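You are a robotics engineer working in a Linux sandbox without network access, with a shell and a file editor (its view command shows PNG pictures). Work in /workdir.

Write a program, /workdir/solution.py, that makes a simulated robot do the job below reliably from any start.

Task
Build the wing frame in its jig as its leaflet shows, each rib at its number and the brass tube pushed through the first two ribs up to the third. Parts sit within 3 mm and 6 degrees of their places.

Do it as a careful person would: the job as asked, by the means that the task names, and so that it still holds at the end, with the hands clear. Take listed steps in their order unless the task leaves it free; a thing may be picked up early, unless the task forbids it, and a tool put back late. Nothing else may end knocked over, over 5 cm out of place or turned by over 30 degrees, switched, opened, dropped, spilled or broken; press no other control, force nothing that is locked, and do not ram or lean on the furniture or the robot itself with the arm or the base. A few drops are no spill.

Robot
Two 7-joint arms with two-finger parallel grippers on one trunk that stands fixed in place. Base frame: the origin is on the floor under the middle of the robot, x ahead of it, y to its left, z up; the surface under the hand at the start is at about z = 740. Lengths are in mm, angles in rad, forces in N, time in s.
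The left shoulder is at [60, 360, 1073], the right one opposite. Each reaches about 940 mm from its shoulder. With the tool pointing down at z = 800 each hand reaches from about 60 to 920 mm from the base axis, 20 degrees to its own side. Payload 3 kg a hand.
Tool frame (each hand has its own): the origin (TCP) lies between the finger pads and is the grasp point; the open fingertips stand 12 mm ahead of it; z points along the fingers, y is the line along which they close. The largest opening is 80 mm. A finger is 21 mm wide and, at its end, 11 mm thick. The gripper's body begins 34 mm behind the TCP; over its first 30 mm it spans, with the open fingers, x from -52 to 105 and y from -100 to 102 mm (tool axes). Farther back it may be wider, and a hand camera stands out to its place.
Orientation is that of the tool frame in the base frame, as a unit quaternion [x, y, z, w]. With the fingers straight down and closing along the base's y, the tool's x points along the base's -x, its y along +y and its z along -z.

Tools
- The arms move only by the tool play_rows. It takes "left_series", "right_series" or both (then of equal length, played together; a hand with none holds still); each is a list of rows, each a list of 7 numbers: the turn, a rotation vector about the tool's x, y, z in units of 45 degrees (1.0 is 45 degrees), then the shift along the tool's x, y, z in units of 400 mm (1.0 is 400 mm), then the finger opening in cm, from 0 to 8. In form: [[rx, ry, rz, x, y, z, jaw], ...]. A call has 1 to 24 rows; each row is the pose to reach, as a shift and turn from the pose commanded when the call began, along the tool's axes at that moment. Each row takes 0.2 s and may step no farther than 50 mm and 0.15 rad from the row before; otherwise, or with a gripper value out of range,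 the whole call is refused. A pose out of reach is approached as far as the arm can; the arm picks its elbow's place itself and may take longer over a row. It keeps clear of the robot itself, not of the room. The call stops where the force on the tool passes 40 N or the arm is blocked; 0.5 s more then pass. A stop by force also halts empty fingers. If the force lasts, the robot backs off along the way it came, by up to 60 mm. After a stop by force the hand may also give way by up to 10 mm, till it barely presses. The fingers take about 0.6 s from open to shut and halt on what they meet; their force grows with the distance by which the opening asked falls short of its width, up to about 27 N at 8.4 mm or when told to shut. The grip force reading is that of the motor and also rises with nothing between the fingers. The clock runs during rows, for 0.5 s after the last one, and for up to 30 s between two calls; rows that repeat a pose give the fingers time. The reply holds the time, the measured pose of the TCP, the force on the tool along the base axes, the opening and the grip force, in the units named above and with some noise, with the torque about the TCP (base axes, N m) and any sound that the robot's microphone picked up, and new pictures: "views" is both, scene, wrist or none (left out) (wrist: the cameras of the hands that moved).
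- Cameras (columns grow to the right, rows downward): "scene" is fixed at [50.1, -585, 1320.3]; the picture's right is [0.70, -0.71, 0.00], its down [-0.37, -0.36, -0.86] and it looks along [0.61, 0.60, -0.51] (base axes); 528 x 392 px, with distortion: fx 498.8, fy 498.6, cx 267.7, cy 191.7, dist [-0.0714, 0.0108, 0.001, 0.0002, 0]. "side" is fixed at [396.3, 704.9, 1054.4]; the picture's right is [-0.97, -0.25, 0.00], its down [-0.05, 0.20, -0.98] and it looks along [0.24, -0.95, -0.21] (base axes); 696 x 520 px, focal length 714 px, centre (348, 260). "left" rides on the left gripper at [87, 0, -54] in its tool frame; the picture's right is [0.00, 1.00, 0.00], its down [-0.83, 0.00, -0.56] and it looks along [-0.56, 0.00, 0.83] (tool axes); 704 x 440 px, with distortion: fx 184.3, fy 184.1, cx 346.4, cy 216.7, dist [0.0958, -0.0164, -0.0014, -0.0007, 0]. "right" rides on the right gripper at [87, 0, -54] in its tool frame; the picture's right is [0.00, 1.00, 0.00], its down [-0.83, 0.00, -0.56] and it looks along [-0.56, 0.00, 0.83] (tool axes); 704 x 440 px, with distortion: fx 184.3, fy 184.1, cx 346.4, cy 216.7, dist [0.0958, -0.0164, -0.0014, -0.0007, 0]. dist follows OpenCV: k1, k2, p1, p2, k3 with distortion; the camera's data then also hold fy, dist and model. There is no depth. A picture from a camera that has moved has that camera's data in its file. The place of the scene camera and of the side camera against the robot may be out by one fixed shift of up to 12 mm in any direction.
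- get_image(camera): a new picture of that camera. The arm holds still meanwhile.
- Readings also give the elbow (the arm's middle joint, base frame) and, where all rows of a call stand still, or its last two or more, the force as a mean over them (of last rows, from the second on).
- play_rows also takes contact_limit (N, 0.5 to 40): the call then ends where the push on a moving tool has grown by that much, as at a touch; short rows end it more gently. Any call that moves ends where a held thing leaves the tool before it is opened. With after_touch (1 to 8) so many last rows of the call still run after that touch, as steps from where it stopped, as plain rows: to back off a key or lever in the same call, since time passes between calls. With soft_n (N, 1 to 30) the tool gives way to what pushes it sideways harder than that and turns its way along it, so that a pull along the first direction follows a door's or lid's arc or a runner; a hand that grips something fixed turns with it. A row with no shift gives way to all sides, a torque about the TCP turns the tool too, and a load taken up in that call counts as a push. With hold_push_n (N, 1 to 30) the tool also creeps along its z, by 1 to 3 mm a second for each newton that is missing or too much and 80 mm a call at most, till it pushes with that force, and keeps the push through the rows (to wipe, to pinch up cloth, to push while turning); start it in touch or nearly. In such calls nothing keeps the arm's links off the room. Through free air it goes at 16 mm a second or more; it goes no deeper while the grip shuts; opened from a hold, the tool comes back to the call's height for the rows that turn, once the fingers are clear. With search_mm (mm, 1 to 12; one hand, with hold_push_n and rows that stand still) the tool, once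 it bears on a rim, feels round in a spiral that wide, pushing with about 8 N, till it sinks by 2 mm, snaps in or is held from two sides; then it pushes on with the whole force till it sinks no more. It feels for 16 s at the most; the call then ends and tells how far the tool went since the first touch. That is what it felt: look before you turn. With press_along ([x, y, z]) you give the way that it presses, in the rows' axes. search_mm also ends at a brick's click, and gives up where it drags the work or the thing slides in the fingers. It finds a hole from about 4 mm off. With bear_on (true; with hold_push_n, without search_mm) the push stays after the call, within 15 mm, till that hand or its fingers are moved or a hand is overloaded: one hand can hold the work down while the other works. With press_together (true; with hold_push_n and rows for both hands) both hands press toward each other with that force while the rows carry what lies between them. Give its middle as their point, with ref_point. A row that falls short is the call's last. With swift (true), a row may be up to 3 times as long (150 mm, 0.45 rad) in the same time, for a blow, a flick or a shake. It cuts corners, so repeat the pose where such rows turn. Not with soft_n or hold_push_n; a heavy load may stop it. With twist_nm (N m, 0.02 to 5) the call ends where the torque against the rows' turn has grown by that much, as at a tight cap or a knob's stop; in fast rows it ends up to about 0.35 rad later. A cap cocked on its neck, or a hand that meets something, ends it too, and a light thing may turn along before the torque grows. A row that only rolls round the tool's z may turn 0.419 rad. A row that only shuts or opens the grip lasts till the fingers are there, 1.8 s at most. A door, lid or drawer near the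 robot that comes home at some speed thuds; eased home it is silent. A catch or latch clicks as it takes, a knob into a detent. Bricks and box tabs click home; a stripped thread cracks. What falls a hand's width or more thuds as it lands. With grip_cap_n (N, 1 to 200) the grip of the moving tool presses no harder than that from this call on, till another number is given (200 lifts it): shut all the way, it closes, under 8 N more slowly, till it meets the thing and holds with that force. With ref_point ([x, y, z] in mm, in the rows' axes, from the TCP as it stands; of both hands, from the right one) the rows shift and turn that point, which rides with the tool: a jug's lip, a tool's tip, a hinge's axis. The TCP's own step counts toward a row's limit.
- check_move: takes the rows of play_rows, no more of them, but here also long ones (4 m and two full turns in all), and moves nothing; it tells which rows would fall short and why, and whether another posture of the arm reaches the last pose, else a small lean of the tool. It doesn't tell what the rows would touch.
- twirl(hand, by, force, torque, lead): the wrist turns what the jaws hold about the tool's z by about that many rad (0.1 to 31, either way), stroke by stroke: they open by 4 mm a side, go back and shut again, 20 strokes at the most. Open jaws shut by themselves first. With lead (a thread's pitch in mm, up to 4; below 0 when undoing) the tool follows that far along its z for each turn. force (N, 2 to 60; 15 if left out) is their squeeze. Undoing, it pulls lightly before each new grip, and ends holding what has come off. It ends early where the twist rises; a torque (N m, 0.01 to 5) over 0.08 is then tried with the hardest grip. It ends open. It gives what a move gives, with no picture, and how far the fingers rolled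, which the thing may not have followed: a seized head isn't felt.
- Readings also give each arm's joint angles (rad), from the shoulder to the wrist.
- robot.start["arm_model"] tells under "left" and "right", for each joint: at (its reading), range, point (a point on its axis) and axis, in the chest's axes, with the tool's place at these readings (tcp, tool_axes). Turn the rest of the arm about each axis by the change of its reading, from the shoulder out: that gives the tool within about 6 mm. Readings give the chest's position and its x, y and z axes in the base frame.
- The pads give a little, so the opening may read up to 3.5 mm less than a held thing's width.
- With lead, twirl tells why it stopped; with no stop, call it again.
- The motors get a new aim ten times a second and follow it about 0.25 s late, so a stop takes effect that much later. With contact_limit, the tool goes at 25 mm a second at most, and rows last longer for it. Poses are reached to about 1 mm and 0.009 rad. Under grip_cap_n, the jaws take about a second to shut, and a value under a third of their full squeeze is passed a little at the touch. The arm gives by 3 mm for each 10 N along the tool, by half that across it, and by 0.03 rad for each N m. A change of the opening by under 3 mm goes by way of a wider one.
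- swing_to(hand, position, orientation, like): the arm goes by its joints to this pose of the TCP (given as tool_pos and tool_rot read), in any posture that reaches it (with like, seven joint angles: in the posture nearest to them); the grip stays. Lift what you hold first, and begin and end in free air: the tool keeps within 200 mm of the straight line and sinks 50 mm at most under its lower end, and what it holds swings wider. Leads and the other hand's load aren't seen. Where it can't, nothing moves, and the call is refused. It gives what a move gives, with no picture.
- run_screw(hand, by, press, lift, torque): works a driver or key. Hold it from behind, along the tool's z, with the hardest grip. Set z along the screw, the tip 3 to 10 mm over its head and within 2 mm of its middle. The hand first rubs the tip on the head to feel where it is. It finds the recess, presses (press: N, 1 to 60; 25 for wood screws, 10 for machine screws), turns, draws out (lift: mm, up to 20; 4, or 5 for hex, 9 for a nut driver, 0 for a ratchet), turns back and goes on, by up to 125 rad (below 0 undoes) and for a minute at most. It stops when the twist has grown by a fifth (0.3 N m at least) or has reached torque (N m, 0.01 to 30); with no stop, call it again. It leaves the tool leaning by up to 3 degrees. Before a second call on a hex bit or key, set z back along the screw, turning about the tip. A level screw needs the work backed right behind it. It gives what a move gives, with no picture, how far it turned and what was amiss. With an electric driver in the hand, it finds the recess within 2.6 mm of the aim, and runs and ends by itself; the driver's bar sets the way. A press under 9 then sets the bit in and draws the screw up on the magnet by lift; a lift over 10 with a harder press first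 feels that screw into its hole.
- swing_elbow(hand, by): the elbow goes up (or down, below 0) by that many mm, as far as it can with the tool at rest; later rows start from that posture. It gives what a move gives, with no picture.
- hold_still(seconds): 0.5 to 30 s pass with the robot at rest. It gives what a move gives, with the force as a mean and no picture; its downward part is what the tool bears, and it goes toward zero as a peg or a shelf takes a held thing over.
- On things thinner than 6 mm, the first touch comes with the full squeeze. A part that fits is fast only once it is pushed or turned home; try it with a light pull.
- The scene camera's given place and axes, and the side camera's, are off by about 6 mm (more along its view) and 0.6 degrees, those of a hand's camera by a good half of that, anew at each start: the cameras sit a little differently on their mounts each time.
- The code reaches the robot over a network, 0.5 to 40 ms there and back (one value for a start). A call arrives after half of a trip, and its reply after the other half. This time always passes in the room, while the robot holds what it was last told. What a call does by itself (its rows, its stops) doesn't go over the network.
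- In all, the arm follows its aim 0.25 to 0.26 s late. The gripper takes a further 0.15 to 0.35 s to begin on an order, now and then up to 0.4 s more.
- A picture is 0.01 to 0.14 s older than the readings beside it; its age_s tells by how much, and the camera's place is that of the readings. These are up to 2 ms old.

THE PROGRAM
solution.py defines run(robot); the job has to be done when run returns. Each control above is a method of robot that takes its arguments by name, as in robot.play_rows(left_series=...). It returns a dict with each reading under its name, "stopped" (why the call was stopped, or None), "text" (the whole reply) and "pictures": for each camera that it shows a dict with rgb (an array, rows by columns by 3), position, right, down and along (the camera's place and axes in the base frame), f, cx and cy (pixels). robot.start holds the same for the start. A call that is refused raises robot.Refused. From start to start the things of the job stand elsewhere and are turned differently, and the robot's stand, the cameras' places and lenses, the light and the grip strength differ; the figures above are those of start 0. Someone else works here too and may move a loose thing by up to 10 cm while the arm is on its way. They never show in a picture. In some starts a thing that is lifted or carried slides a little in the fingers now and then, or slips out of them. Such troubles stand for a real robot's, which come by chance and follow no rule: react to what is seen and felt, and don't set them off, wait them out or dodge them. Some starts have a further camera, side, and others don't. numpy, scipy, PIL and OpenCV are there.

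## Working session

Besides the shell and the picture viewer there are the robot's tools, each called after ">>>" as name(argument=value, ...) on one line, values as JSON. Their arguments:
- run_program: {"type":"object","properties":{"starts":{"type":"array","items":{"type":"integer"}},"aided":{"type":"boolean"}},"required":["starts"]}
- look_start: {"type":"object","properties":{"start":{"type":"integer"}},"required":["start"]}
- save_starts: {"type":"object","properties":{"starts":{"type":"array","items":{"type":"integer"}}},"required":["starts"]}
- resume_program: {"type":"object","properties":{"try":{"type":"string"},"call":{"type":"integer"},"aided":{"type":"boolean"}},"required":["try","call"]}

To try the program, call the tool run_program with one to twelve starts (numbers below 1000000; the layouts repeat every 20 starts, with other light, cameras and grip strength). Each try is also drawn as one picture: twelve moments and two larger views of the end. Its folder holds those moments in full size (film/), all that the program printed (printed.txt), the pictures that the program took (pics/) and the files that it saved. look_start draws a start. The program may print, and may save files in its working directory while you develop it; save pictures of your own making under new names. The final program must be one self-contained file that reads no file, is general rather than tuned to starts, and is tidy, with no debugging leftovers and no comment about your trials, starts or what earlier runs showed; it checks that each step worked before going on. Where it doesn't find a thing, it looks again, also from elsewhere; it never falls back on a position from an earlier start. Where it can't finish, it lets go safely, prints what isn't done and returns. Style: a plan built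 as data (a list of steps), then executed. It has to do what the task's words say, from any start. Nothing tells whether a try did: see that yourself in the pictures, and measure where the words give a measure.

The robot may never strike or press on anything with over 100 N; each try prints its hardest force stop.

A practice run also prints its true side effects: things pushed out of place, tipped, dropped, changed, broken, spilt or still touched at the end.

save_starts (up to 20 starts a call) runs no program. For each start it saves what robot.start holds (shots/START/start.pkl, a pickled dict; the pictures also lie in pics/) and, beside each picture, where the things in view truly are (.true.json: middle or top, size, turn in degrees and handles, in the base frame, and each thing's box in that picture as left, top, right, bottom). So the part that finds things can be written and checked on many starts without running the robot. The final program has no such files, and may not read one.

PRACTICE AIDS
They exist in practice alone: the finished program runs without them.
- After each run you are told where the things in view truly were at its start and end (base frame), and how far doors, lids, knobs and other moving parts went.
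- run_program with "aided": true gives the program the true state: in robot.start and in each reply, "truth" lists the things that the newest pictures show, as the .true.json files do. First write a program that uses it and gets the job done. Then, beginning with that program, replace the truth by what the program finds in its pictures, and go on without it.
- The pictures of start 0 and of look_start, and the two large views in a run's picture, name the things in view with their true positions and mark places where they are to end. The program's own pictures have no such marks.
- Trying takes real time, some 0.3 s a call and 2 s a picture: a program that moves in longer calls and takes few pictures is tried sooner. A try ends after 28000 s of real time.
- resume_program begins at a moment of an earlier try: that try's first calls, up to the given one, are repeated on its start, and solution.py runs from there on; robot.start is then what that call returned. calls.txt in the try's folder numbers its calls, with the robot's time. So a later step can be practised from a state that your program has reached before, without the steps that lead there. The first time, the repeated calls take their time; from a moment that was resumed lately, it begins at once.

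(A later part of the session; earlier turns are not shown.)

```bash
cd /workdir; cat src/g_steps* 
```

```text
# ---------------------------------------------------------------- handling the parts

NUDGED = (2.0, 2.0, 0.5, 0.05, 0.05, 1.0)
SLID = (0.5, 0.3, 5.0, 0.2, 0.3, 0.2)
SWAYED = (2.0, 2.0, 2.0, 8.0, 5.0, 5.0)
IN_PLACE = (2.0, 2.0, 4.0, 1.5, 3.0, 2.0)
THREADED = (3.0, 0.5, 0.2, 0.05, 0.2, 0.5)
# Where else to try, in mm to two sides, when a part does not go in at once.
POKES = ((0, 0), (-0.7, 0), (0, 0), (0.7, 0), (0, 1), (0, -1), (-1.6, 0), (1.6, 0), (0, 2), (0, -2))
# A rib that stops between these heights bears on the lower spar's edge; more force would roll the spar over.
ON_SPAR = (4.2, 6.3)
# A tube that aims too high or aside would tip the rib; one that aims too low is stopped harmlessly.
HOLE_POKES = ((0, 0), (0, 0.6), (0, 1.2), (-1, 0.5), (1, 0.5))
# Where a strip's cradle nearest to the tip lies, from the strip's middle.
LAST_CRADLE = -103.0
# How far the tube stands out beyond its place when it meets ribs 1 and 2.
AT_FIRST_RIB, AT_SECOND_RIB = 88.0, 44.0
# The fingers that feed the tube have room up to this far from the middle of its place.
LET_GO_AT = 59.5


def close_views(bench, hand, part, tool, count=3):
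    """Pictures from above a pose of the tool and from both sides of it, and of a strip's ends."""
    spots = [moved(tool @ pose((-20, aside, 0)), up * UP)
             for up, asides in ((70, (60, -60, 0)), (120, (-110, 110, 30, -30))) for aside in asides]
    views = bench.look_from(hand, spots + overlooks(part.middle), count)
    if not views:
        raise Setback(f"the {part.name} cannot be seen from near")
    if part.kind == "strip":
        for end in (-STRIP_HALF, STRIP_HALF):
            shift = apply(part.pose, (end, 0, 0)) - apply(tool, (CAMERA[0], 0, 0))
            views += bench.look_from(hand, [moved(tool, shift * (1, 1, 0) + (-back, 0, up))
                                            for back, up in ((40, 70), (80, 90), (130, 130))], 1)
    return views


def study(bench, part, hand, tool):
    """Takes a close look at the part and its neighbours."""
    views, expected = close_views(bench, hand, part, tool), part.pose
    if bench.fit_loose(views, part, [expected]) < 0.7:
        bench.spot(views, part, [expected], 12, np.arange(-12, 13, 2) if part.kind in ("block", "tube") else [0], 3)
        if part.kind == "rib" or bench.fit_loose(views, part, [part.pose]) < 0.6:
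            part.tumbled = part.kind != "block"
            raise Setback(f"the {part.name} is not where it was")
    for other in bench.known(part, bench.leaflet, bench.jig, *bench.built):
        if distance(part.shape, part.pose, other.bulk, other.pose, 25) < 25:
            bench.fit(views, other, other.slack)


def last_look(bench, hand, part):
    """Makes sure that the part, as far as the hand can see it, is still there."""
    view, seen, others = hand.look(), replace(part), bench.known(part)
    share = fit([view], seen, LYING, others)
    note("last look", part.name, share, len(outline_samples(view, part, others)[0]), inverse(part.pose) @ seen.pose)
    if len(outline_samples(view, part, others)[0]) > 15 and (share < 0.4 or np.linalg.norm((seen.pose - part.pose)[:3, 3]) > 4):
        raise Setback(f"the {part.name} has moved")


def shove(bench, part, push):
    hand, start = push.hand, push.start
    bench.travel(hand, moved(start, 35 * UP), push.opening)
    last_look(bench, hand, part)
    bench.tried.append(start)
    hand.settle_on(moved(start, (7 if push.on_top else 14) * UP))
    touched = hand.feel(moved(start, -3 * push.on_top * UP), 2.0, 1.0)
    amiss = (hand.tool - start)[2, 3] > 3 or push.on_top and not touched
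    note("shove down", touched, (hand.tool - start)[:3, 3], hand.force)
    if not amiss:
        if push.on_top:
            hand.drag(push.shift)
        else:
            if not touched:
                hand.settle_on(start)
            hand.feel(moved(hand.aim, push.shift), 6.0, 2.0)
        note("shoved", (hand.tool - start)[:3, 3], push.shift, hand.force)
        gone = (hand.tool - start)[:3, 3] * (1, 1, 0)
        part.pose = moved(part.pose, gone - 2 * unit(gone))
    hand.go(moved(hand.aim, 4 * UP), hand.aim @ pose((0, 0, -40)))
    if amiss:
        raise Setback(f"the fingers did not get to the {part.name}")


def make_room(bench, strip):
    """Pulls a strip toward the front of the stick holder as far as there is room; tells whether there was any."""
    shifts = free_shifts(bench, strip, forward(strip), 1, 14) if strip.pose is not None else []
    push = choose_push(bench, strip, shifts[-2]) if len(shifts) > 5 else None
    if push:
        shove(bench, strip, push)
    return bool(push)


def grasp(part, grip):
    """Feels its way to the part from 25 mm off and shuts the fingers on it."""
    hand, tool = grip.hand, grip.tool
    before = tool @ pose((0, 0, -25))
    hand.settle_on(before)
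    if hand.feel(tool, 2.5, 1.5) and (inverse(tool) @ hand.tool)[2, 3] < -2.5:
        note("blocked", inverse(tool) @ hand.tool, hand.force)
        hand.go(before)
        raise Setback(f"the fingers met something beside the {part.name}")
    hand.settle_on(tool)
    if part.tumbled:
        hand.feel(hand.aim @ pose((0, 0, 1.2)), 1.5, 0.5)
    hand.set_jaw(0, grip_cap_n=HANDLING[part.kind].force)
    middle = (inverse(grip.hold)[0, 3], 0, part.shape.high[2] / 2)
    offset = apply(inverse(hand.tool) @ part.pose, middle) - apply(grip.hold, middle)
    note("gripped", part.name, hand.gap, grip.width, offset, hand.force)
    if not max(0.7, grip.width - 4) < hand.gap < grip.width + 1.5:
        hand.set_jaw(round(grip.opening))
        hand.go(before)
        raise Setback(f"the fingers missed the {part.name}")
    hand.load, hand.hold, hand.origin = part, moved(grip.hold, offset * (1, 0, 1)), part.pose


def pick(bench, part, grip):
    hand = grip.hand
    bench.travel(hand, moved(grip.tool @ pose((0, 0, -25)), 15 * UP), round(grip.opening))
    last_look(bench, hand, part)
    grasp(part, grip)
    hand.go(moved(hand.aim, 35 * UP), step=10.0)


def measure_hold(bench, hand, views):
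    """Finds how the held part lies in the fingers, between which it may have swung."""
    part = hand.load
    starts = [hand.tool @ pose(y=swing) @ hand.hold for swing in (0, 10, -10, 22, -22)]
    share = bench.best_fit(views, part, starts, SWAYED, (8, 4, 2), starts[0], 200)
    note("MEASURED", part.name, share, inverse(starts[0]) @ part.pose)
    if share < 0.4:
        part.pose = starts[0]
        raise Setback(f"the {part.name} cannot be made out in the hand")
    hand.hold = inverse(hand.tool) @ part.pose


def hand_over(bench, giver, grip, place):
    """Has the other hand take the held part at the place, if the arms can do that; tells whether they did."""
    part, taker, opening = giver.load, grip.hand, grip.width + RECEIVE
    bench.park(taker)
    if not giver.can_go(place @ inverse(giver.hold)):
        return False
    bench.travel(giver, place @ inverse(giver.hold))
    if not taker.can_go(*(place @ inverse(grip.hold) @ pose((0, 0, -back)) for back in (150, 0))):
        return False
    note("handover", describe(grip, None), grip.makeshift, place @ inverse(giver.hold), place @ inverse(grip.hold))
    views = [giver.look()]
    for back in (150, 80):
        bench.travel(taker, part.pose @ inverse(grip.hold) @ pose((0, 0, -back)), opening)
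        views.append(taker.look())
    measure_hold(bench, giver, views)
    if not meeting(Grip(giver, giver.hold, giver.gap), grip, 5):
        return False
    try:
        grasp(part, replace(grip, tool=part.pose @ inverse(grip.hold), opening=opening))
        giver.load = taker.origin = None
        giver.set_jaw(giver.gap + 12)
    finally:
        empty = giver if taker.load else taker
        empty.go(empty.aim @ pose((0, 0, -90)), step=15.0)
    return True


def regrip(bench, grip, rungs):
    """Passes a part from hand to hand till it is no longer held by a makeshift grip; gives the grip it ends in."""
    giver = grip.hand
    for _ in range(6):
        if not grip.makeshift:
            return grip
        grip = next((taken for taken, place in handovers(giver, rungs) if hand_over(bench, giver, taken, place)), None)
        if not grip:
            break
        giver = grip.hand
    raise Setback(f"the hands find no way to turn the {giver.load.name}")


def let_go(hand):
    hand.load = None
    hand.set_jaw(hand.gap + 1 + RELEASE)
    hand.go(moved(hand.aim, 35 * UP), step=10.0)


def lower(bench, hand, place):
    """Brings the held part down till it touches; gives how far above the place that is."""
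    tool = place @ inverse(hand.hold)
    bench.travel(hand, moved(tool, 40 * UP))
    hand.settle_on(moved(tool, 24 * UP))
    hand.feel(moved(tool, -1.5 * UP), 1.5, 1.5)
    note("lowered", inverse(tool) @ hand.tool, hand.force)
    return (hand.tool - tool)[2, 3]


def fetch(bench, part, stations):
    """Gets the part into a hand that can take it to the stations; gives that hand."""
    if part.pose is None:
        raise Setback(f"the {part.name} was not found")
    for _ in range(6):
        route = choose_route(bench, part, stations)
        if route:
            study(bench, part, route.grip.hand, moved(route.grip.tool, (part.pose - route.source)[:3, 3]))
            route = choose_route(bench, part, stations)
        if not route:
            strips = [other for other in bench.known(part, *bench.built) if other.kind == "strip"
                      and distance(part.shape, part.pose, other.shape, other.pose, 60) < 60]
            if not any(make_room(bench, strip) for strip in sorted(strips, key=lambda strip: strip.middle[0])):
                raise Setback(f"there is no room to grip the {part.name}")
            continue
        if route.push:
            shove(bench, part, route.push)
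            continue
        part.pose = route.source
        pick(bench, part, route.grip)
        grip = regrip(bench, route.grip, route.rungs)
        part.tumbled = False
        if grip.rest is None:
            return grip.hand
        if lower(bench, grip.hand, grip.rest) > 4:
            raise Setback(f"the {part.name} could not be set down")
        let_go(grip.hand)
        part.pose = grip.rest
    raise Setback(f"the {part.name} could not be brought into reach")


def check_jig(bench, view):
    if bench.fit([view], bench.jig, NUDGED) < 0.6:
        raise Setback("the jig is not where it was")


def check_hold(bench, hand):
    """Looks at the jig, and at how far the held part has slid down in the fingers."""
    view, part = hand.look(), hand.load
    check_jig(bench, view)
    seen = replace(part)
    share = fit([view], seen, SLID, bench.known(part), (9, 6, 3, 2))
    sunk = (inverse(part.pose) @ seen.pose)[2, 3]
    note("HOLD", part.name, share, sunk, hand.gap)
    if share > 0.6 and sunk < -1.5:
        part.pose, hand.hold = part.pose @ pose(sunk * UP), hand.hold @ pose(sunk * UP)


def guard_spar(bench, keeper):
    """Stands the shut fingers just over the lower spar's outer cradle on their side, so that it cannot be levered out."""
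    y = max(CRADLE_YS) if keeper.sign > 0 else min(CRADLE_YS)
    tool = bench.jig.pose @ on_tip((SPAR_X, y, SEAT + 7.3), -90 * keeper.sign, 0)
    if keeper.spare_reach(tool) > 3:
        with contextlib.suppress(OutOfReach):
            bench.travel(keeper, moved(tool, 35 * UP), 0)
            keeper.go(moved(tool, 4 * UP), step=12.0)
            keeper.settle_on(tool)
    note("guard", inverse(tool) @ keeper.tool, keeper.force)


def right_spar(bench):
    """Wipes across the lower spar with shut fingers, which rolls it back if it has turned on edge."""
    hand = bench.hands[0]
    start = bench.jig.pose @ on_tip((SPAR_X - 4, RIB_YS[1:3].mean(), SEAT + 6), 90, 0)
    bench.travel(hand, moved(start, 35 * UP), 0)
    hand.settle_on(moved(start, 9 * UP))
    touched = hand.feel(moved(start, -2 * UP), 2.0, 1.0)
    note("wipe", touched, (hand.tool - start)[:3, 3], hand.force)
    if touched and (hand.tool - start)[2, 3] < 4:
        hand.drag(10 * bench.jig.pose[:3, 0], 4.0)
    note("wiped", (hand.tool - start)[:3, 3], hand.force)
    hand.go(moved(hand.aim, 35 * UP), step=10.0)


def slope_of(strip):
    """The angle at which a strip lies on its last cradle with its root end just over the stop."""
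    return np.degrees((strip.stop + 2) / (STRIP_HALF - LAST_CRADLE))


def landing(bench, part):
    """Where a part is set down. A strip lands tip end first and short of the tip block, which is easily tipped."""
    if part.kind != "strip":
        return bench.home(part)
    return bench.home(part) @ pose((LAST_CRADLE + 4, 0, 0), y=-slope_of(part)) @ pose((-LAST_CRADLE, 0, 0))


def slides_in(bench, hand):
    """Slides the landed strip up to the tip block, then lays its root end down; tells whether it met the block."""
    strip = hand.load
    way, slope = -bench.home(strip)[:3, 0], slope_of(strip)
    hand.play([moved(hand.aim, (1.4 + np.radians(slope) * (STRIP_HALF + LAST_CRADLE)) * UP)] * 2)
    met = hand.press(way, 2.5, 9)
    tip = strip.pose @ pose((-STRIP_HALF, 0, 0))
    note("slid", met, inverse(bench.home(strip)) @ tip, hand.force @ bench.home(strip)[:3, :3])
    if met:
        hand.bear(hand.path(hand.aim, tip @ pose(y=slope) @ inverse(tip) @ hand.aim, 1.0, ease=False), way, 2.0)
        note("levelled", inverse(bench.home(strip)) @ strip.pose, hand.force @ bench.home(strip)[:3, :3])
        hand.press(-UP, 4.5, 6)
        note("pressed", inverse(bench.home(strip)) @ strip.pose, hand.force @ bench.home(strip)[:3, :3])
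    return met


def seat(bench, hand):
    """Presses the held part into its place, feeling round for the way in if it catches."""
    def height():
        return (hand.tool - goal @ inverse(hand.hold))[2, 3]

    part, goal = hand.load, landing(bench, hand.load)
    bench.travel(hand, moved(goal @ inverse(hand.hold), 32 * UP))
    if part.overhang == hand.sign:
        guard_spar(bench, bench.other(hand))
    for along, across in (poke for poke in POKES if part.kind != "strip" or not poke[0]):
        check_hold(bench, hand)
        goal = landing(bench, part)
        entry = next((up for up in range(8, 26) if bench.fits(part.shape, moved(goal, up * UP), 3.0, part)), 26)
        hand.settle_on(moved(goal @ pose((along, across, 0)), entry * UP) @ inverse(hand.hold))
        hand.press(-UP, 3.0, entry + 3, enough=1.2)
        if part.kind != "rib" or not ON_SPAR[0] < height() < ON_SPAR[1]:
            hand.press(-UP, 4.5, height() + 3)
        note("poke", along, across, entry, inverse(goal) @ part.pose, hand.force @ goal[:3, :3])
        if height() < 3.2 and (part.kind != "strip" or slides_in(bench, hand)):
            return let_go(hand)
        hand.go(moved(hand.aim, (32 - height()) * UP), step=10.0)
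    raise Setback(f"the {part.name} does not go into its place")


def find_tip(bench, hand):
    """Bears the held tube's tip down on the spar's stop.

    That turns the tube back if it has swung in the fingers, and tells the height of its tip.
    """
    def top():
        return bench.jig.pose @ pose((SPAR_X, 166.5, SEAT + SPAR_STOP), z=90)

    def tool_at(up):
        return moved(top(), up * UP) @ pose(y=-2) @ pose(-edge) @ inverse(hand.hold)

    edge, grip = np.array([2 - TUBE_HALF, 0, -4]), inverse(hand.hold)[0, 3]
    bench.travel(hand, tool_at(22))
    check_jig(bench, hand.look())
    hand.settle_on(tool_at(17))
    for depth in (0.8, 1.6, 2.4, 3.2):
        hand.feel(tool_at(-depth), 8.0, 1.5)
        hand.play([hand.aim] * 3)
        if hand.force[2] > 0.8:
            break
    rise = top()[2, 3] - apply(hand.load.pose, edge)[2]
    note("TIP", depth, rise, hand.force)
    hand.hold = hand.hold @ pose((grip, 0, 0), y=np.degrees(rise / (grip - edge[0]))) @ pose((-grip, 0, 0))
    hand.go(tool_at(4), step=12)


def thread(bench, hand):
    """Feeds the held tube through ribs 1 and 2 as far as the fingers have room."""
    tube = hand.load

    def tool_at(out, first=(0, 0), second=(0, 0)):
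        """The tool's pose when the tube aims this far beside and above the two holes."""
        aside, up = np.subtract(first, second) / (AT_FIRST_RIB - AT_SECOND_RIB)
        line = twist((AT_FIRST_RIB - TUBE_HALF, first[0], first[1] - 0.3, 0, -up, aside))
        return bench.home(tube) @ line @ pose((out - AT_FIRST_RIB + TUBE_HALF, 0, 0)) @ inverse(hand.hold)

    def enters(face, end, *aims):
        if all(hand.feel(tool_at(face + 3, *aims), 3.5, 1.5) for _ in range(3)):
            raise Setback("the tube jams")
        hand.settle_on(tool_at(face + 3, *aims))
        note("feed", face, aims, inverse(bench.home(tube)) @ tube.pose, hand.force)
        return hand.work_up_to(tool_at(end, *aims), 2.0, 0.6)

    def enters_first(aim):
        find_tip(bench, hand)
        outside_rib = tool_at(AT_FIRST_RIB + 8, aim, aim)
        hand.go(moved(outside_rib, (hand.aim - outside_rib)[2, 3] * UP), outside_rib, step=12)
        entered = enters(AT_FIRST_RIB, AT_FIRST_RIB - 6, aim, aim)
        if not entered:
            hand.go(outside_rib, step=6)
        return entered

    last = LET_GO_AT - inverse(hand.hold)[0, 3]
    first = next(filter(enters_first, HOLE_POKES), None)
    try:
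        if first is None or not any(enters(AT_SECOND_RIB, last, first, np.add(first, poke)) for poke in HOLE_POKES):
            raise Setback("the tube does not go through the ribs")
    except Setback:
        hand.go(moved(hand.aim, (tool_at(AT_FIRST_RIB + 8) - hand.aim)[:3, 3] * (1, 1, 0)), step=3)
        raise
    let_go(hand)


def push_home(bench, tube):
    """Pushes the tube's end with shut fingers till its other end is at rib 3; gives the hand that did it."""
    def tool_at(out, flip):
        return bench.home(tube) @ tool_pose((TUBE_HALF + 10.9 + out, 0, 6.5), flip)

    def spare(hand, flip):
        return min(hand.spare_reach(tool_at(out, flip)) for out in (0, AT_SECOND_RIB + 7))

    hand, flip = max(itertools.product(bench.hands, (0, 180)), key=lambda choice: spare(*choice))
    bench.travel(hand, moved(tool_at(AT_SECOND_RIB + 7, flip), 30 * UP), 0)
    hand.go(tool_at(AT_SECOND_RIB + 7, flip), step=12)
    hand.settle_on(tool_at(AT_SECOND_RIB + 5, flip))
    if hand.work_up_to(tool_at(3, flip), 3.0, 1.0):
        hand.work_up_to(tool_at(-0.1, flip), 2.5, 0.5)
    note("pushed", inverse(bench.home(tube)) @ hand.tool, hand.force)
    out = (hand.tool - tool_at(0, flip))[:3, 3] @ bench.home(tube)[:3, 0]
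    bench.build_in(tube, tube.home @ pose((out, 0, 0)))
    hand.go(tool_at(out + 8, flip), moved(tool_at(out + 8, flip), 35 * UP), step=10)
    if out > 1.2:
        raise Setback("the tube stops short of rib 3")
    return hand


def is_at(bench, views, part, place):
    """Measures where the part is; tells whether its ends are near enough to theirs at this place in the jig."""
    seen = replace(part)
    share = fit(views, seen, THREADED if part.kind == "tube" else IN_PLACE, bench.known(part))
    off = inverse(bench.jig.pose @ place) @ seen.pose
    miss = np.abs(apply(off, part.shape.ends) - part.shape.ends).max(0)
    note("PLACED", part.name, share, off, miss)
    if part not in bench.built:
        part.pose = seen.pose
    return share > 0.6 and np.all(miss < (3.5, 2.5, 2.5))


def confirm(bench, hand, part, place):
    """Looks whether the part, which the hand may just have left, is at this place in the jig; if so, it counts as built."""
    views = close_views(bench, hand, part, moved(hand.aim, -42 * UP), 2) if hand else bench.look_round(part.middle)
    bench.fit(views, bench.jig, NUDGED)
    if not is_at(bench, views, part, place):
        raise Setback(f"the {part.name} is not in its place")
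    bench.build_in(part, place)
```

```bash
cd /workdir; cat src/h_plan* src/e_bench*
```

```text
# ---------------------------------------------------------------- the plan

def look_around(bench):
    if not bench.calibrated:
        bench.survey()


def lay(bench, name, aside=None):
    """Lays a part in its place in the jig, after pulling the strip aside that would be in its way."""
    part = bench.things[name]
    if aside:
        make_room(bench, bench.things[aside])
    hand = fetch(bench, part, [bench.home(part), landing(bench, part)])
    seat(bench, hand)
    try:
        confirm(bench, hand, part, part.home)
    except Setback:
        if part.kind == "rib":
            right_spar(bench)
        raise


def feed(bench, name):
    """Feeds the tube into ribs 1 and 2 as far as the fingers can take it, unless it is in them already."""
    tube, hand = bench.things[name], None
    if tube.pose is None or np.any(np.abs(inverse(bench.home(tube)) @ tube.pose)[:3, 3] > (AT_SECOND_RIB + 3, 6, 9)):
        hand = fetch(bench, tube, [bench.home(tube) @ pose((out, 0, 0)) for out in (AT_SECOND_RIB - 2, AT_FIRST_RIB + 8)])
        thread(bench, hand)
    place = tube.home @ pose(((inverse(bench.home(tube)) @ tube.pose)[0, 3], 0, 0))
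    tube.pose = bench.jig.pose @ place
    confirm(bench, hand, tube, place)


def drive_home(bench, name):
    tube = bench.things[name]
    confirm(bench, push_home(bench, tube), tube, tube.home)


def inspect(bench):
    """Looks over the finished frame from three sides."""
    views = []
    for y in (130, 20, -90):
        views += bench.look_from(bench.hands[0], [bench.jig.pose @ pose((0, y, 0)) @ camera_pose(*view) for view in JIG_VIEWS[1:4]])
    bench.fit(views, bench.jig, NUDGED)
    amiss = [part.name for part in bench.built if not is_at(bench, views, part, part.home)]
    if amiss:
        raise Setback("not in place: " + ", ".join(amiss))


@dataclass(frozen=True)
class Step:
    words: str
    action: object
    arguments: tuple = ()


PLAN = [
    Step("find the jig and the parts", look_around),
    Step("set the tip block on its pins", lay, ("tip block",)),
    Step("lay the lower spar", lay, ("lower spar",)),
    Step("lay the leading edge", lay, ("leading edge",)),
    Step("lay the trailing edge", lay, ("trailing edge", "upper spar")),
    *(Step(f"stand rib {number} at its number", lay, (f"rib {number}",)) for number in range(1, 8)),
    Step("lay the upper spar", lay, ("upper spar",)),
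    Step("feed the tube through ribs 1 and 2", feed, ("tube",)),
    Step("push the tube up to rib 3", drive_home, ("tube",)),
    Step("check the whole frame", inspect),
]
TRIES = 6


def empty_hands(bench):
    """Puts whatever the hands still hold back where it came from, or on the mat."""
    for hand in bench.hands:
        if hand.load:
            hand.set_jaw(0)
            if hand.gap > 1:
                lower(bench, hand, free_spot(bench, hand) if hand.origin is None else hand.origin)
                let_go(hand)
            hand.load = None


def carry_out(bench, step):
    """Tries the step, and again after a fresh look at everything; tells whether it worked."""
    for attempt in range(TRIES):
        try:
            if attempt:
                stand_clear(bench)
                bench.survey()
            note("STEP", step.words, attempt)
            step.action(bench, *step.arguments)
            return True
        except Exception as trouble:
            note("SETBACK", trouble, "" if isinstance(trouble, Setback) else traceback.format_exc())
            print(f"{step.words}: {trouble}")
    return False


def stand_clear(bench):
    """Lets go and takes both hands away from the work."""
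    for action in (empty_hands, *(functools.partial(Bench.park, hand=hand) for hand in bench.hands)):
        try:
            action(bench)
        except Exception as trouble:
            print(f"standing clear: {trouble}")


def run(robot):
    bench = Bench(robot)
    undone = list(itertools.dropwhile(lambda step: carry_out(bench, step), PLAN))
    stand_clear(bench)
    print("Not done: " + "; ".join(step.words for step in undone) if undone else "The wing frame is built.")


# ---------------------------------------------------------------- the bench

RACK_PLACES = {"trailing edge": 48, "leading edge": 21, "lower spar": -2, "upper spar": -25}
JIG_VIEWS = (((-20, 0, 165), 0, -20), ((-120, 0, 95), 0, 20), ((-70, -50, 120), 40, 0),
             ((-20, -100, 110), 80, 10), ((-20, 100, 110), -80, 10))


def overlooks(place):
    """Poses from which a hand's camera sees the place, the nearest first."""
    return [camera_pose(place + (-back, aside, up), yaw, lean)
            for back, up, lean in ((30, 170, -15), (90, 150, 0), (150, 150, 10))
            for aside, yaw in ((70, -20), (-70, 20), (0, 0))]


class Bench:
    """The two hands, and what is known of the things before them."""

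    def __init__(self, robot):
        self.things = kit()
        self.jig, self.holder, self.rack, self.leaflet = (
            self.things[name] for name in ("jig", "rib holder", "stick holder", "leaflet"))
        self.hands = [Hand(robot, "right"), Hand(robot, "left")]
        # The parts that are in the jig, with their poses in its frame.
        self.built = {}
        self.tried = []
        self.mat = None
        self.calibrated = False
        self.shifts = itertools.cycle((0, 35, -25, 70))

    def known(self, *but):
        return [thing for thing in self.things.values() if thing.pose is not None and thing not in but]

    def other(self, hand):
        return self.hands[hand is self.hands[0]]

    def home(self, part):
        return self.jig.pose @ part.home

    def has_tried(self, tool):
        """Whether fingers have set to work at about this pose before."""
        steps = [untwist(inverse(tool) @ earlier) for earlier in self.tried]
        return any(np.linalg.norm(step[:3]) < 5 and np.linalg.norm(step[3:]) < 0.05 for step in steps)

    # ---- room to move

    def fits(self, shape, place, margin, *but):
        """Whether the shape, put there, keeps this far from the table and the things."""
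        if apply(place, shape.corners)[:, 2].min() < TABLE + min(margin, 0.8):
            return False
        return all(distance(shape, place, thing.bulk, thing.pose, margin) >= margin for thing in self.known(*but))

    def is_free(self, hand, tool, opening, margin=6.0):
        """Whether the hand, with what it holds, can stand at this pose in free air."""
        gripper, other = gripper_shape(round(opening)), self.other(hand)
        return (hand.spare_reach(tool) > -3 and self.fits(gripper, tool, margin, hand.load)
                and (not other.load or distance(gripper, tool, gripper_shape(round(other.gap)), other.tool, 8) >= 8)
                and (not hand.load or self.fits(hand.load.shape, tool @ hand.hold, margin, hand.load)))

    def park(self, hand):
        if np.abs(hand.aim - hand.rest).max() > 20:
            self.travel(hand, hand.rest, alone=False)
            note("parked", hand.joints)
            hand.unwind()

    def travel(self, hand, goal, jaw=None, alone=True):
        """Takes the hand to the goal by a clear way; to be alone, it waits for the other one, if empty, to make room."""
        if alone and not self.other(hand).load:
            self.park(self.other(hand))
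        opening = hand.gap if jaw is None else max(jaw, hand.gap)
        near = np.linalg.norm((goal - hand.aim)[:3, 3]) < 150
        for height, back in ((0, 0), (835, 0), (890, 0), (950, 0), (950, 70), (1000, 150))[1 - near:]:
            ups = [moved(tool, (0, 0, max(0, height - tool[2, 3]))) for tool in (hand.aim, goal)]
            over = [moved(tool, (-back, 0, 0)) for tool in ups]
            if all(self.is_free(hand, tool, opening, 4.0) for tool in hand.path(*over, 20, ease=False)):
                if height:
                    hand.go(ups[0], over[0])
                return hand.go(over[1], ups[1], goal, jaw=jaw)
        raise Setback(f"no clear way for the {hand.side} hand")

    # ---- looking

    def look_from(self, hand, tools, enough=99):
        """Pictures from those of the poses that the hand can take."""
        views = []
        for tool in tools:
            if len(views) < enough and not hand.load and hand.spare_reach(tool) > 0 and self.is_free(hand, tool, WIDE):
                with contextlib.suppress(OutOfReach):
                    self.travel(hand, tool, WIDE)
                views.append(hand.look())
        return views

    def place(self, thing, where):
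        """Sets a thing's pose; the parts that are built move with the jig."""
        thing.pose = where
        for part, place in self.built.items() if thing is self.jig else ():
            part.pose = where @ place

    def build_in(self, part, place):
        self.built[part], part.pose = place, self.jig.pose @ place

    def fit(self, views, thing, spread=LYING, reaches=(6, 3, 2), calibrate=False):
        """Refines a thing's pose; gives the share of its edges that the pictures confirm."""
        note("fit?", thing.name, thing.pose)
        share = fit(views, thing, spread, self.known(thing), reaches, calibrate) if views else 0.0
        self.place(thing, thing.pose)
        note("fit", thing.name, len(views), share, thing.pose)
        return share

    def spot(self, views, thing, places, span, turns, level=0.0, mix=(1, 0, 0), cell=1.5):
        """Searches round each of the places for the thing's footprint, and moves the thing to the best."""
        taken = [apply(other.pose, other.shape.corners) for other in self.known(thing)
                 if other.kind != "fixture" and thing.kind != "fixture"]
        found = []
        for place in places:
            lying = moved(place, -place[:3, 3])
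            score, best = search(views, apply(pose(z=-heading(place)) @ lying, thing.bulk.corners), mix,
                                 place[:3, 3] + (0, 0, level), span, heading(place) + np.asarray(turns), cell, taken)
            found.append((score, moved(best, (0, 0, -level)) @ pose(z=-heading(place)) @ lying))
        score, best = max(found, key=lambda item: item[0])
        self.place(thing, best)
        note("spot", thing.name, score, thing.pose)
        return score

    def best_fit(self, views, thing, starts, spread=LYING, reaches=(8, 4, 2), favoured=None, leeway=2000):
        """Fits the thing from each of the poses and keeps the best.

        A fit that is turned from the favoured pose counts for less; by leeway degrees it would count for nothing.
        """
        results = []
        for start in starts:
            self.place(thing, start)
            share = self.fit(views, thing, spread, reaches)
            results.append((share - (0 if favoured is None else angle_between(favoured, thing.pose) / leeway), share, thing.pose))
        _, share, best = max(results, key=lambda item: item[0])
        self.place(thing, best)
        return share

    def fit_loose(self, views, part, starts):
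        """Fits a loose part. The tube may have slipped lengthwise, and may lie aslant unless it is down on the table."""
        if part.kind == "tube":
            starts = [start @ pose((along, 0, 0)) for start in starts for along in (0, -6, 6)]
        share = self.best_fit(views, part, starts, part.slack, (6, 3, 2))
        if part.kind == "tube" and part.pose[2, 3] < TABLE + 6.5:
            share = self.best_fit(views, part, [pose((*part.pose[:2, 3], TABLE + 4), z=heading(part.pose))], LYING, (4, 2))
        return share

    def survey(self):
        """Looks over the whole bench, each time from other places, and finds every thing anew."""
        shift = next(self.shifts)
        views = []
        for hand in self.hands:
            views += self.look_from(hand, [camera_pose((680 - shift, y * hand.sign + shift, 1000), -90 * hand.sign, -22)
                                           for y in (285, 165, 45)])
        for thing in self.things.values():
            thing.forget()
        if not self.calibrated:
            self.find_fixtures(views, 0.0)
            self.calibrate(views)
        self.find_fixtures(views, 0.4)
        self.mat = np.maximum(find_mat(views), (0, self.jig.pose[1, 3] - 240, 0))
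        loose = [part for part in self.things.values() if part.kind != "fixture" and part not in self.built]
        self.find_ribs(views, [part for part in loose if part.kind == "rib"])
        for part in loose:
            self.find_part(views, part)
        for fixture in (self.rack, self.holder):
            self.fit(views, fixture, STANDING)
        for part in loose:
            if part.pose is None:
                self.hunt(views, part)

    def find_fixtures(self, views, least_share):
        score = self.spot(views, self.jig, [pose((650, -50, TABLE + BOARD))], (200, 300), range(-90, 90, 2), 0, (0, 0.5, 1), 3)
        if self.best_fit(views, self.jig, self.jig.both_ways(), STANDING, (10, 6, 3)) < least_share or score < 0.25:
            raise Setback("the jig was not found")
        behind = pose(apply(self.jig.pose, (180, 0, -BOARD)))
        self.spot(views, self.rack, [behind], 120, range(-30, 31, 2), 4, (0.5, 1, 0), 2)
        self.fit(views, self.rack, STANDING)
        self.spot(views, self.holder, [pose((620, 150, TABLE))], (170, 230), range(-90, 90, 2), 5, (0.5, 1, 0), 2)
        self.fit(views, self.holder, STANDING)
        foot = box((0, 12), (-210, 210), (0, 1))
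        self.leaflet.pose = search(views, foot, (0.3, 0, 1), apply(self.rack.pose, (80, 90, 0)), (100, 130), range(-15, 16), 2)[1]
        self.fit(views, self.leaflet, STANDING, (12, 8, 4, 2))

    def calibrate(self, overview):
        """Finds how each hand's camera sits on its mount, from pictures of the jig."""
        for hand in self.hands[::-1]:
            middle = self.jig.pose @ pose((0, 20 + 80 * hand.sign, 0))
            overview = overview + self.look_from(hand, [middle @ camera_pose(*view) for view in JIG_VIEWS])
        for hand, spread in zip(self.hands, (STANDING, (0.003,) * 6)):
            views = [view for view in overview if view.hand is hand]
            if self.fit(views, self.jig, spread, (24, 16, 16, 12, 10, 8, 6, 6, 3, 2), calibrate=True) < 0.7:
                raise Setback("the pictures of the jig do not agree")
            note("mount", hand.side, hand.mount_error)
        self.calibrated = True

    def find_ribs(self, views, ribs):
        """Tells by their lengths which rib stands in which slot of the holder."""
        if not ribs:
            return
        views = views + self.look_from(self.hands[1], [
            self.holder.pose @ camera_pose((x, 10, 170), 0, -15) for x in (-70, 0, 60)])
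        self.fit(views, self.holder, STANDING)
        choices = []
        for turn in (0, 180):
            slots = [self.holder.pose @ pose(z=turn) @ pose((x, -15.5, 12), z=90) for x in SLOTS]
            scores = np.array([[search(views, rib.shape.corners, (1, 0, 0), slot[:3, 3] + (0, 0, 4), 3, [heading(slot)])[0]
                                for slot in slots] for rib in ribs])
            pairs = linear_sum_assignment(scores, maximize=True)
            note("ribs", turn, pairs[1], scores[pairs])
            choices.append((scores[pairs].sum(), [slots[k] for k in pairs[1]]))
        for rib, slot in zip(ribs, max(choices, key=lambda choice: choice[0])[1]):
            rib.pose = slot

    def find_part(self, views, part):
        """Looks for a part where it is kept and where it was last; its pose stays unknown if it is at neither."""
        if part.tumbled:
            part.pose = None
            return
        if part.kind == "strip":
            place = self.rack.pose @ pose((RACK_PLACES[part.name], 0, 18), z=90)
            self.spot(views, part, [place], (8, 15), np.arange(-3, 3.1, 0.5), 3)
        elif part.kind == "rib":
            self.spot(views, part, [part.pose], 3, [0], 4)
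        elif part.kind == "block":
            self.spot(views, part, [pose((700, 50, z)) for z in (TABLE, TABLE + BOARD)], (220, 330), range(0, 360, 4), 4)
        else:
            places = [self.rack.pose @ pose((-48, 0, z), z=90) for z in (4, 13, 22)]
            self.spot(views, part, places, (70, 120), range(-90, 90, 3))
        starts = part.both_ways() if part.kind == "block" else [part.pose]
        if part.last_pose is not None:
            starts.append(part.last_pose)
        share = self.fit_loose(views, part, starts)
        note("found", part.name, share, part.pose)
        if share < 0.6:
            part.pose = None

    def look_round(self, place):
        """Close pictures of a place from several sides."""
        hand = max(self.hands, key=lambda hand: hand.spare_reach(camera_pose(place)))
        ring = [camera_pose((place[0] + x, place[1] + y, 905), yaw, lean) for x, y, yaw, lean in (
            (-80, 0, 0, -5), (-15, -80, 30, -15), (0, 0, 0, -20), (-15, 80, -30, -15), (70, 0, -90 * hand.sign, -20))]
        return self.look_from(hand, ring + overlooks(place), 5)

    def sightings(self, views, part, centre, span, dismissed):
        """The poses, one for each way up and each height, in which the part best matches wood that nothing explains."""
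        outlines = [apply(thing.pose, thing.shape.points) for thing in self.known(part, self.jig, self.holder, self.rack)]
        outlines += [apply(self.jig.pose, rim.points) for rim in jig_rims()] + dismissed
        views = [view.masked(self.mat, outlines) for view in views]
        found = []
        for roll, level in itertools.product((0,) if part.kind == "tube" else (0, 90, 180, 270), range(4, 60, 12)):
            lying = pose(x=roll) @ pose(-part.shape.middle)
            score, place = search(views, apply(lying, part.shape.corners), (1, 0, 0), (*centre[:2], TABLE + level), span,
                                  range(0, 360, 2 if part.kind == "strip" else 4), 2.0)
            found.append((score, place @ lying))
        found.sort(key=lambda item: -item[0])
        note("sightings", [item[0] for item in found[:4]], found[0][1])
        return [place for _, place in found]

    def hunt(self, views, part):
        """Looks for a part that has strayed. It may lie any way up, on the mat or across other things."""
        centre = self.jig.middle if part.last_pose is None else apply(part.last_pose, part.shape.middle)
        part.tumbled, dismissed = True, []
        views = views + self.look_round(centre)
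        for span in (120, 300, 300):
            rough = self.sightings(views, part, centre, span, dismissed)[0]
            middle = apply(rough, part.shape.middle)
            near = self.look_round(middle) if np.hypot(*(middle - centre)[:2]) > 30 else []
            starts = [] if part.last_pose is None else [part.last_pose]
            for part.pose in self.sightings(near + views, part, middle, 40, dismissed)[:8]:
                starts += part.both_ways()
            dump(self, part, views, near, rough)
            share = self.best_fit(near + views, part, starts, part.slack, (10, 6, 3, 2), part.last_pose)
            note("hunted", part.name, share, part.middle, part.pose)
            if share > 0.6:
                return
            part.pose = None
            dismissed.append(apply(rough, part.shape.points))
```

```bash
cd /workdir; cat src/a_geometry.py src/b_models.py
```

```text
"""Builds the model wing frame in its jig, following the leaflet.

Every thing on the bench is modelled as convex pieces. The hand cameras find
the things by fitting those models to the edges in their pictures; the same
models give the clearances for each grip. Lengths are in mm, and angles in
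degrees unless they are part of a rotation vector.
"""
import contextlib
import copy
import functools
import itertools
from dataclasses import dataclass, replace

import cv2
import numpy as np
from scipy.ndimage import gaussian_filter1d, map_coordinates
from scipy.optimize import linear_sum_assignment
from scipy.spatial import ConvexHull
from scipy.spatial.transform import Rotation


class Setback(Exception):
    """A step did not work out; it can be tried again after a new look."""


class OutOfReach(Setback):
    """An arm did not get all the way to its goal."""


# ---------------------------------------------------------------- geometry

def pose(shift=(0, 0, 0), **turns):
    """A 4 x 4 pose: the shift, then the named turns (x=, y=, z=) in order."""
    result = np.eye(4)
    for axis, angle in turns.items():
        result[:3, :3] = result[:3, :3] @ cv2.Rodrigues(np.radians(angle) * np.eye(3)["xyz".index(axis)])[0]
    result[:3, 3] = shift
    return result


def twist(six):
    """The pose of a shift and a rotation vector."""
    result = pose(six[:3])
    result[:3, :3] = Rotation.from_rotvec(six[3:]).as_matrix()
    return result


def untwist(frame):
    return np.r_[frame[:3, 3], Rotation.from_matrix(frame[:3, :3]).as_rotvec()]


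def inverse(frame):
    result = np.eye(4)
    result[:3, :3] = frame[:3, :3].T
    result[:3, 3] = -frame[:3, :3].T @ frame[:3, 3]
    return result


def apply(frame, points):
    return np.asarray(points, float) @ frame[:3, :3].T + frame[:3, 3]


def moved(frame, shift):
    """The pose shifted along the base axes."""
    return pose(shift) @ frame


def between(first, second, share):
    """The pose that lies this share of the way from the first to the second."""
    return first @ twist(untwist(inverse(first) @ second) * share)


def angle_between(first, second):
    return np.degrees(np.arccos(np.clip((np.sum(first[:3, :3] * second[:3, :3]) - 1) / 2, -1, 1)))


def heading(frame):
    return np.degrees(np.arctan2(frame[1, 0], frame[0, 0]))


def unit(vectors):
    return vectors / np.maximum(np.linalg.norm(vectors, axis=-1, keepdims=True), 1e-9)


def box(xs, ys, zs):
    return np.array(list(itertools.product(xs, ys, zs)), float)


def prism(outline, ys):
    """An outline in x and z, drawn out along y."""
    return np.array([(x, y, z) for y in ys for x, z in outline], float)


def circle(radius, sides=16):
    angles = np.arange(sides) * 2 * np.pi / sides
    return radius * np.c_[np.cos(angles), np.sin(angles)]


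class Shape:
    """Convex pieces, with points sampled along their edges."""

    def __init__(self, pieces, spacing=2.5):
        faces, samples = [], []
        for corners in pieces:
            planes = []
            for plane in ConvexHull(corners).equations:
                if not any(np.allclose(plane, known, atol=1e-5) for known in planes):
                    planes.append(plane)
            planes = np.array(planes)
            faces.append(planes)
            touching = np.abs(corners @ planes[:, :3].T + planes[:, 3]) < 1e-3
            for a, b in itertools.combinations(range(len(corners)), 2):
                shared = np.flatnonzero(touching[a] & touching[b])
                if len(shared) == 2:
                    edge = corners[b] - corners[a]
                    length = np.linalg.norm(edge)
                    count = int(np.clip(length / spacing, min(3, np.ceil(length / 1.5)), 60))
                    samples += [np.vstack([corners[a] + edge * (i + 0.5) / count, edge / length,
                                           planes[shared, :3]]) for i in range(count)]
        samples = np.array(samples)
        self.points, self.tangents, self.normals = samples[:, 0], samples[:, 1], samples[:, 2:]
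        self.planes = np.tile([0.0, 0, 0, -1], (len(faces), max(map(len, faces)), 1))
        for row, planes in zip(self.planes, faces):
            row[:len(planes)] = planes
        self.corners = np.vstack(pieces)
        self.low, self.high = self.corners.min(0), self.corners.max(0)
        self.middle = (self.low + self.high) / 2
        self.ends = np.array([(self.low[0], 0, 0), (self.high[0], 0, 0)])
        self.centres = np.array([(p.min(0) + p.max(0)) / 2 for p in pieces])
        self.radii = np.array([np.linalg.norm(np.ptp(p, axis=0)) / 2 for p in pieces])

    def hit(self, origin, rays):
        """How far each ray goes before it meets the shape (inf if it misses)."""
        towards = self.centres - origin
        aside = np.sum(towards ** 2, 1) - (rays @ towards.T) ** 2
        ray, piece = np.nonzero(aside < self.radii ** 2)
        planes = self.planes[piece]
        rate = np.einsum("ijk,ik->ij", planes[..., :3], rays[ray]) + 1e-12
        crossing = -(planes[..., :3] @ origin + planes[..., 3]) / rate
        enter = np.where(rate < 0, crossing, -np.inf).max(1)
        leave = np.where(rate > 0, crossing, np.inf).min(1)
        met = (enter < leave) & (enter > 0)
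        distance = np.full(len(rays), np.inf)
        np.minimum.at(distance, ray[met], enter[met])
        return distance

    def clearance(self, points, limit):
        """About how far the nearest of the points is outside the shape, up to the limit."""
        points = points[np.all((points > self.low - limit) & (points < self.high + limit), axis=1)]
        apart = np.linalg.norm(points[:, None] - self.centres, axis=2) - self.radii
        point, piece = np.nonzero(apart < limit)
        planes = self.planes[piece]
        heights = np.einsum("ijk,ik->ij", planes[..., :3], points[point]) + planes[..., 3]
        heights[~planes[..., :3].any(2)] = -np.inf
        return heights.max(1).min(initial=limit)


def distance(first, first_pose, second, second_pose, limit):
    """About how far two shapes are apart, up to the limit; below 0 they overlap."""
    into = inverse(second_pose) @ first_pose
    corners = apply(into, first.corners)
    if np.any(corners.min(0) > second.high + limit) or np.any(corners.max(0) < second.low - limit):
        return limit
    return min(second.clearance(apply(into, first.points), limit),
               first.clearance(apply(inverse(into), second.points), limit))


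# ---------------------------------------------------------------- the kit
#
# The jig's frame lies on its plan sheet: x runs from the leading to the
# trailing edge and y from the tip to the root. A part's frame has x along its
# length, from nose to tail or from tip to root, and y across it.

TABLE = 740.0
BOARD = 14.2
SEAT = 12.7
RIB_CRADLE = 7.9
SPAR_X = -33.5
CRADLE_YS = (138, 50, -82)
RIB_YS = 160.0 - 44.0 * np.arange(7)
STRIP_HALF = 147.0
STRIP_Y = 16.8
WEB_TOP = 13.8
TUBE_HOLE = (22.0, 0.0, 9.0)
TUBE_HALF = 50.0
SLOTS = 32.0 * np.arange(-3, 4)

# Colour mixes in which a thing stands out from its surroundings.
WOOD = (1.0, 0.0, -1.0)
DARK = (-0.3, -0.6, -0.1)
GREY = (0.4, -1.0, 0.2)
PAPER = (1.0, -0.9, 0.0)


# How far a thing may be from where it is thought to be: mm along, then degrees about its axes.
STANDING = (10.0, 10.0, 0.005, 0.002, 0.002, 3.0)
LYING = (3.0, 3.0, 0.4, 0.05, 0.02, 2.0)
ASLANT = (3.0, 3.0, 8.0, 0.3, 8.0, 3.0)
TUMBLED = (5.0, 5.0, 5.0, 12.0, 6.0, 6.0)
SLACK = {"fixture": STANDING, "tube": ASLANT}


@dataclass(eq=False)
class Thing:
    """home: a part's place in the jig. stop: the height of the post at a strip's root end.

    overhang: 1 for a rib that stands rootward of all the spar's cradles, -1 for one that stands tipward.
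    """
    name: str
    kind: str
    shape: Shape
    colour: tuple
    home: np.ndarray = None
    bulk: Shape = None
    lines: np.ndarray = None
    stop: float = 0.0
    overhang: int = 0
    pose: np.ndarray = None
    last_pose: np.ndarray = None
    tumbled: bool = False

    def __post_init__(self):
        self.bulk = self.bulk or self.shape

    @property
    def middle(self):
        return apply(self.pose, self.bulk.middle)

    @property
    def slack(self):
        return SLACK.get(self.kind, TUMBLED if self.tumbled else LYING)

    def both_ways(self):
        """Its pose, and that pose turned end for end."""
        return [self.pose, pose(self.middle, z=180) @ moved(self.pose, -self.middle)]

    def forget(self):
        if self.pose is not None:
            self.last_pose, self.pose = self.pose, None


def strip_line(root_x, sweep):
    """The place of a strip that moves by sweep along x from one rib to the next."""
    slope = sweep / 44.0
    return pose((root_x + slope * (STRIP_Y - RIB_YS[0]), STRIP_Y, SEAT), z=-np.degrees(np.arctan(slope)))


LEADING_LINE, SPAR_LINE, TRAILING_LINE = strip_line(-74.2, -2), strip_line(SPAR_X, 0), strip_line(71.35, 6)
# The heights of the stops at the strips' root ends.
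LEADING_STOP, SPAR_STOP, TRAILING_STOP = 8.0, 19.9, 5.8


def cradle(place, half, top):
    """A post with a chamfered slot along its y."""
    outer = half + 3.4
    wall = np.array([(half, 0), (outer, 0), (outer, top), (half + 2, top), (half, top - 2.4)])
    pieces = [box((-outer, outer), (-3.5, 3.5), (-SEAT, 0))]
    pieces += [prism(wall * (side, 1), (-3.5, 3.5)) for side in (-1, 1)]
    return [apply(place, piece) for piece in pieces]


def jig_model():
    posts = [box((-45.4, 14.3), (-152.4, -134.5), (0, SEAT))]
    for x, y in itertools.product((-49.5, 11.5), RIB_YS):
        posts += cradle(pose((x, y, SEAT), z=90), 2.44, RIB_CRADLE)
    for line, half, stop in ((LEADING_LINE, 4.47, LEADING_STOP), (SPAR_LINE, 4.47, SPAR_STOP),
                             (TRAILING_LINE, 8.45, TRAILING_STOP)):
        for y in CRADLE_YS:
            posts += cradle(line @ pose((0, (y - STRIP_Y) / line[1, 1], 0)), half, 5.9)
        x = apply(line, (0, 150.7, 0))[0]
        posts.append(box((x - 4.85, x + 4.85), (164.6, 170.4), (0, SEAT + stop)))
    pins = [box((x - 2.5, x + 2.5), (-146, -141), (SEAT, SEAT + 12)) for x in (-33.5, 2.5)]
    board = box((-96, 96), (-187, 187), (-BOARD, 0))
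    printed = [[(x, y, 0), (1, 0, 0)] for k, y in enumerate(RIB_YS) for x in np.arange(-60 + 1.5 * k, 62 - 6.2 * k, 2)]
    printed += [[(x, y, 0), (0, 1, 0)] for x in (-29.5, -37.5) for y in np.arange(-130, 130, 3)]
    return Thing("jig", "fixture", Shape(posts), DARK, bulk=Shape(posts + pins + [board]), lines=np.array(printed))


def jig_rims():
    """The edges of the jig's board, which are of bare wood."""
    return [Shape([box(np.multiply(xs, side), np.multiply(ys, side), (-BOARD, 0))])
            for xs, ys in (((91, 96), (-187, 187)), ((-96, 96), (182, 187))) for side in (-1, 1)]


def holder_model():
    pieces = [box((-110, 110), (-43, 43), (0, 5))]
    for y in (-32.5, 30):
        ys = (y - 4.5, y + 4.5)
        pieces.append(box((-106, 106), ys, (5, 12)))
        pieces += [box((x + 2.5 * side, x + 6 * side), ys, (12, 19)) for x in SLOTS for side in (-1, 1)]
    return Thing("rib holder", "fixture", Shape(pieces), GREY)


def rack_model():
    pieces = [box((-57.5, 61.5), (-125, 125), (0, 6))]
    pieces += [box((-57.5, 57.5), (y - 4, y + 4), (6, 18)) for y in (-114.5, -35.5, 35.5, 114.5)]
    pieces += [box((x - 1.5, x + 1.5), (y - 4, y + 4), (18, 23)) for x in (-54, -42) for y in (-35.5, 35.5)]
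    return Thing("stick holder", "fixture", Shape(pieces), GREY)


def leaflet_model():
    """The leaning card; its frame lies under the middle of its lower edge."""
    card = prism([(0, 4), (150, 265), (152, 265), (2, 4)], (-210, 210))
    stand = prism([(-5, 0), (151, 265), (230, 265), (100, 0)], (-210, 210))
    return Thing("leaflet", "fixture", Shape([card]), PAPER, bulk=Shape([stand]))


def rib_model(k):
    nose, tail, notch = -35.7 + 2 * k, 96.0 - 6 * k, 4.45
    front = [(nose + 1.2, 0), (nose, 1.2), (-notch, 0)]
    front += [(nose + (-notch - nose) * share, z) for share, z in ((0, 10), (0.25, 13.8), (0.6, 17.3), (1, 20.3))]
    rear = [(tail - 1.2, 0), (tail, 1.2), (notch, 0)]
    rear += [(notch + (tail - notch) * share, z) for share, z in ((0, 20.1), (0.27, 18.6), (0.6, 13.4), (1, 5))]
    pieces = [prism(front, (-2, 2)), prism(rear, (-2, 2)), box((-notch - 1, notch + 1), (-2, 2), (6.15, WEB_TOP))]
    overhang = int(RIB_YS[k] > max(CRADLE_YS)) - int(RIB_YS[k] < min(CRADLE_YS))
    return Thing(f"rib {k + 1}", "rib", Shape(pieces), WOOD, home=pose((SPAR_X, RIB_YS[k], SEAT)), overhang=overhang)


def strip_model(name, section, line, stop):
    corners = apply(pose(z=-90), prism(section, (-STRIP_HALF, STRIP_HALF)))
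    return Thing(name, "strip", Shape([corners]), WOOD, home=line @ pose(z=90), stop=stop)


def block_model():
    profile = [(0.02, 0), (0, 3.4), (0, 10.1), (0.14, 18), (0.31, 19.7), (0.51, 18.4), (1, 2.8), (1, 0)]
    sections = [(15, -51.4, 51.7, 1), (-3.1, -47.3, 48.5, 0.95), (-13.5, -36.7, 37.5, 0.7), (-15.1, -29.9, 29.8, 0.59)]
    corners = [(nose + (tail - nose) * share, y, z * scale) for y, nose, tail, scale in sections for share, z in profile]
    return Thing("tip block", "block", Shape([np.array(corners)]), WOOD, home=pose((-12.8, -145.4, SEAT)))


def tube_model():
    corners = np.vstack([prism(circle(4), (2 - TUBE_HALF, TUBE_HALF - 2)), prism(circle(3), (-TUBE_HALF, TUBE_HALF))])
    home = pose((SPAR_X, RIB_YS[2] + 2 + TUBE_HALF, SEAT)) @ pose(TUBE_HOLE, z=90)
    return Thing("tube", "tube", Shape([apply(pose(z=-90), corners)]), WOOD, home=home)


def kit():
    spar = [(-3.2, 0), (-4, 0.8), (-4, 5.2), (-3.2, 6), (3.2, 6), (4, 5.2), (4, 0.8), (3.2, 0)]
    leading = [(-3, 0), (4, 0), (4, 10), (0, 8.7), (-3, 6.8), (-4, 3.5), (-4, 1.2)]
    trailing = [(-8, 0), (8, 0), (8, 1.9), (-8, 5.5)]
    things = [jig_model(), holder_model(), rack_model(), leaflet_model(),
              strip_model("trailing edge", trailing, TRAILING_LINE, TRAILING_STOP),
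              strip_model("leading edge", leading, LEADING_LINE, LEADING_STOP),
              strip_model("lower spar", spar, SPAR_LINE, SPAR_STOP),
              strip_model("upper spar", spar, moved(SPAR_LINE, (0, 0, WEB_TOP)), SPAR_STOP - WEB_TOP),
              *map(rib_model, range(7)), block_model(), tube_model()]
    return {thing.name: thing for thing in things}


@functools.lru_cache(maxsize=None)
def gripper_shape(opening):
    """Fingers, body, camera and wrist in the tool's frame, for a whole-numbered opening."""
    pieces = [box((-half, half), side * (opening / 2 + np.array([0, thick])), zs) for side in (-1, 1)
              for half, thick, zs in ((10.9, 11.9, (-3.7, 12)), (12.1, 22.7, (-20, -3.7)), (12.1, 29, (-34, -20)))]
    pieces.append(box((-34, 34), (-101, 101), (-105, -33)))
    pieces.append(box((-52, 87), (-24, 24), (-105, -44)))
    pieces.append(prism(circle(20, 8) + (87, -54), (-22, 22)))
    pieces.append(box((-52, 52), (-52, 52), (-230, -105)))
    return Shape(pieces, spacing=6.0)


# The outlines, in y and z, of a finger's two parts as the camera sees them.
PAD = ((0, 10), (14, 10), (16, -9), (0, -9))
SHANK = ((5, -6), (17, -4), (28, -22), (28, -40), (12, -40), (12, -22))


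def fingers_as_seen(opening, outline):
    return [np.array([(x, side * (opening / 2 + y), z) for x in (-11, 11) for y, z in outline]) for side in (-1, 1)]
```

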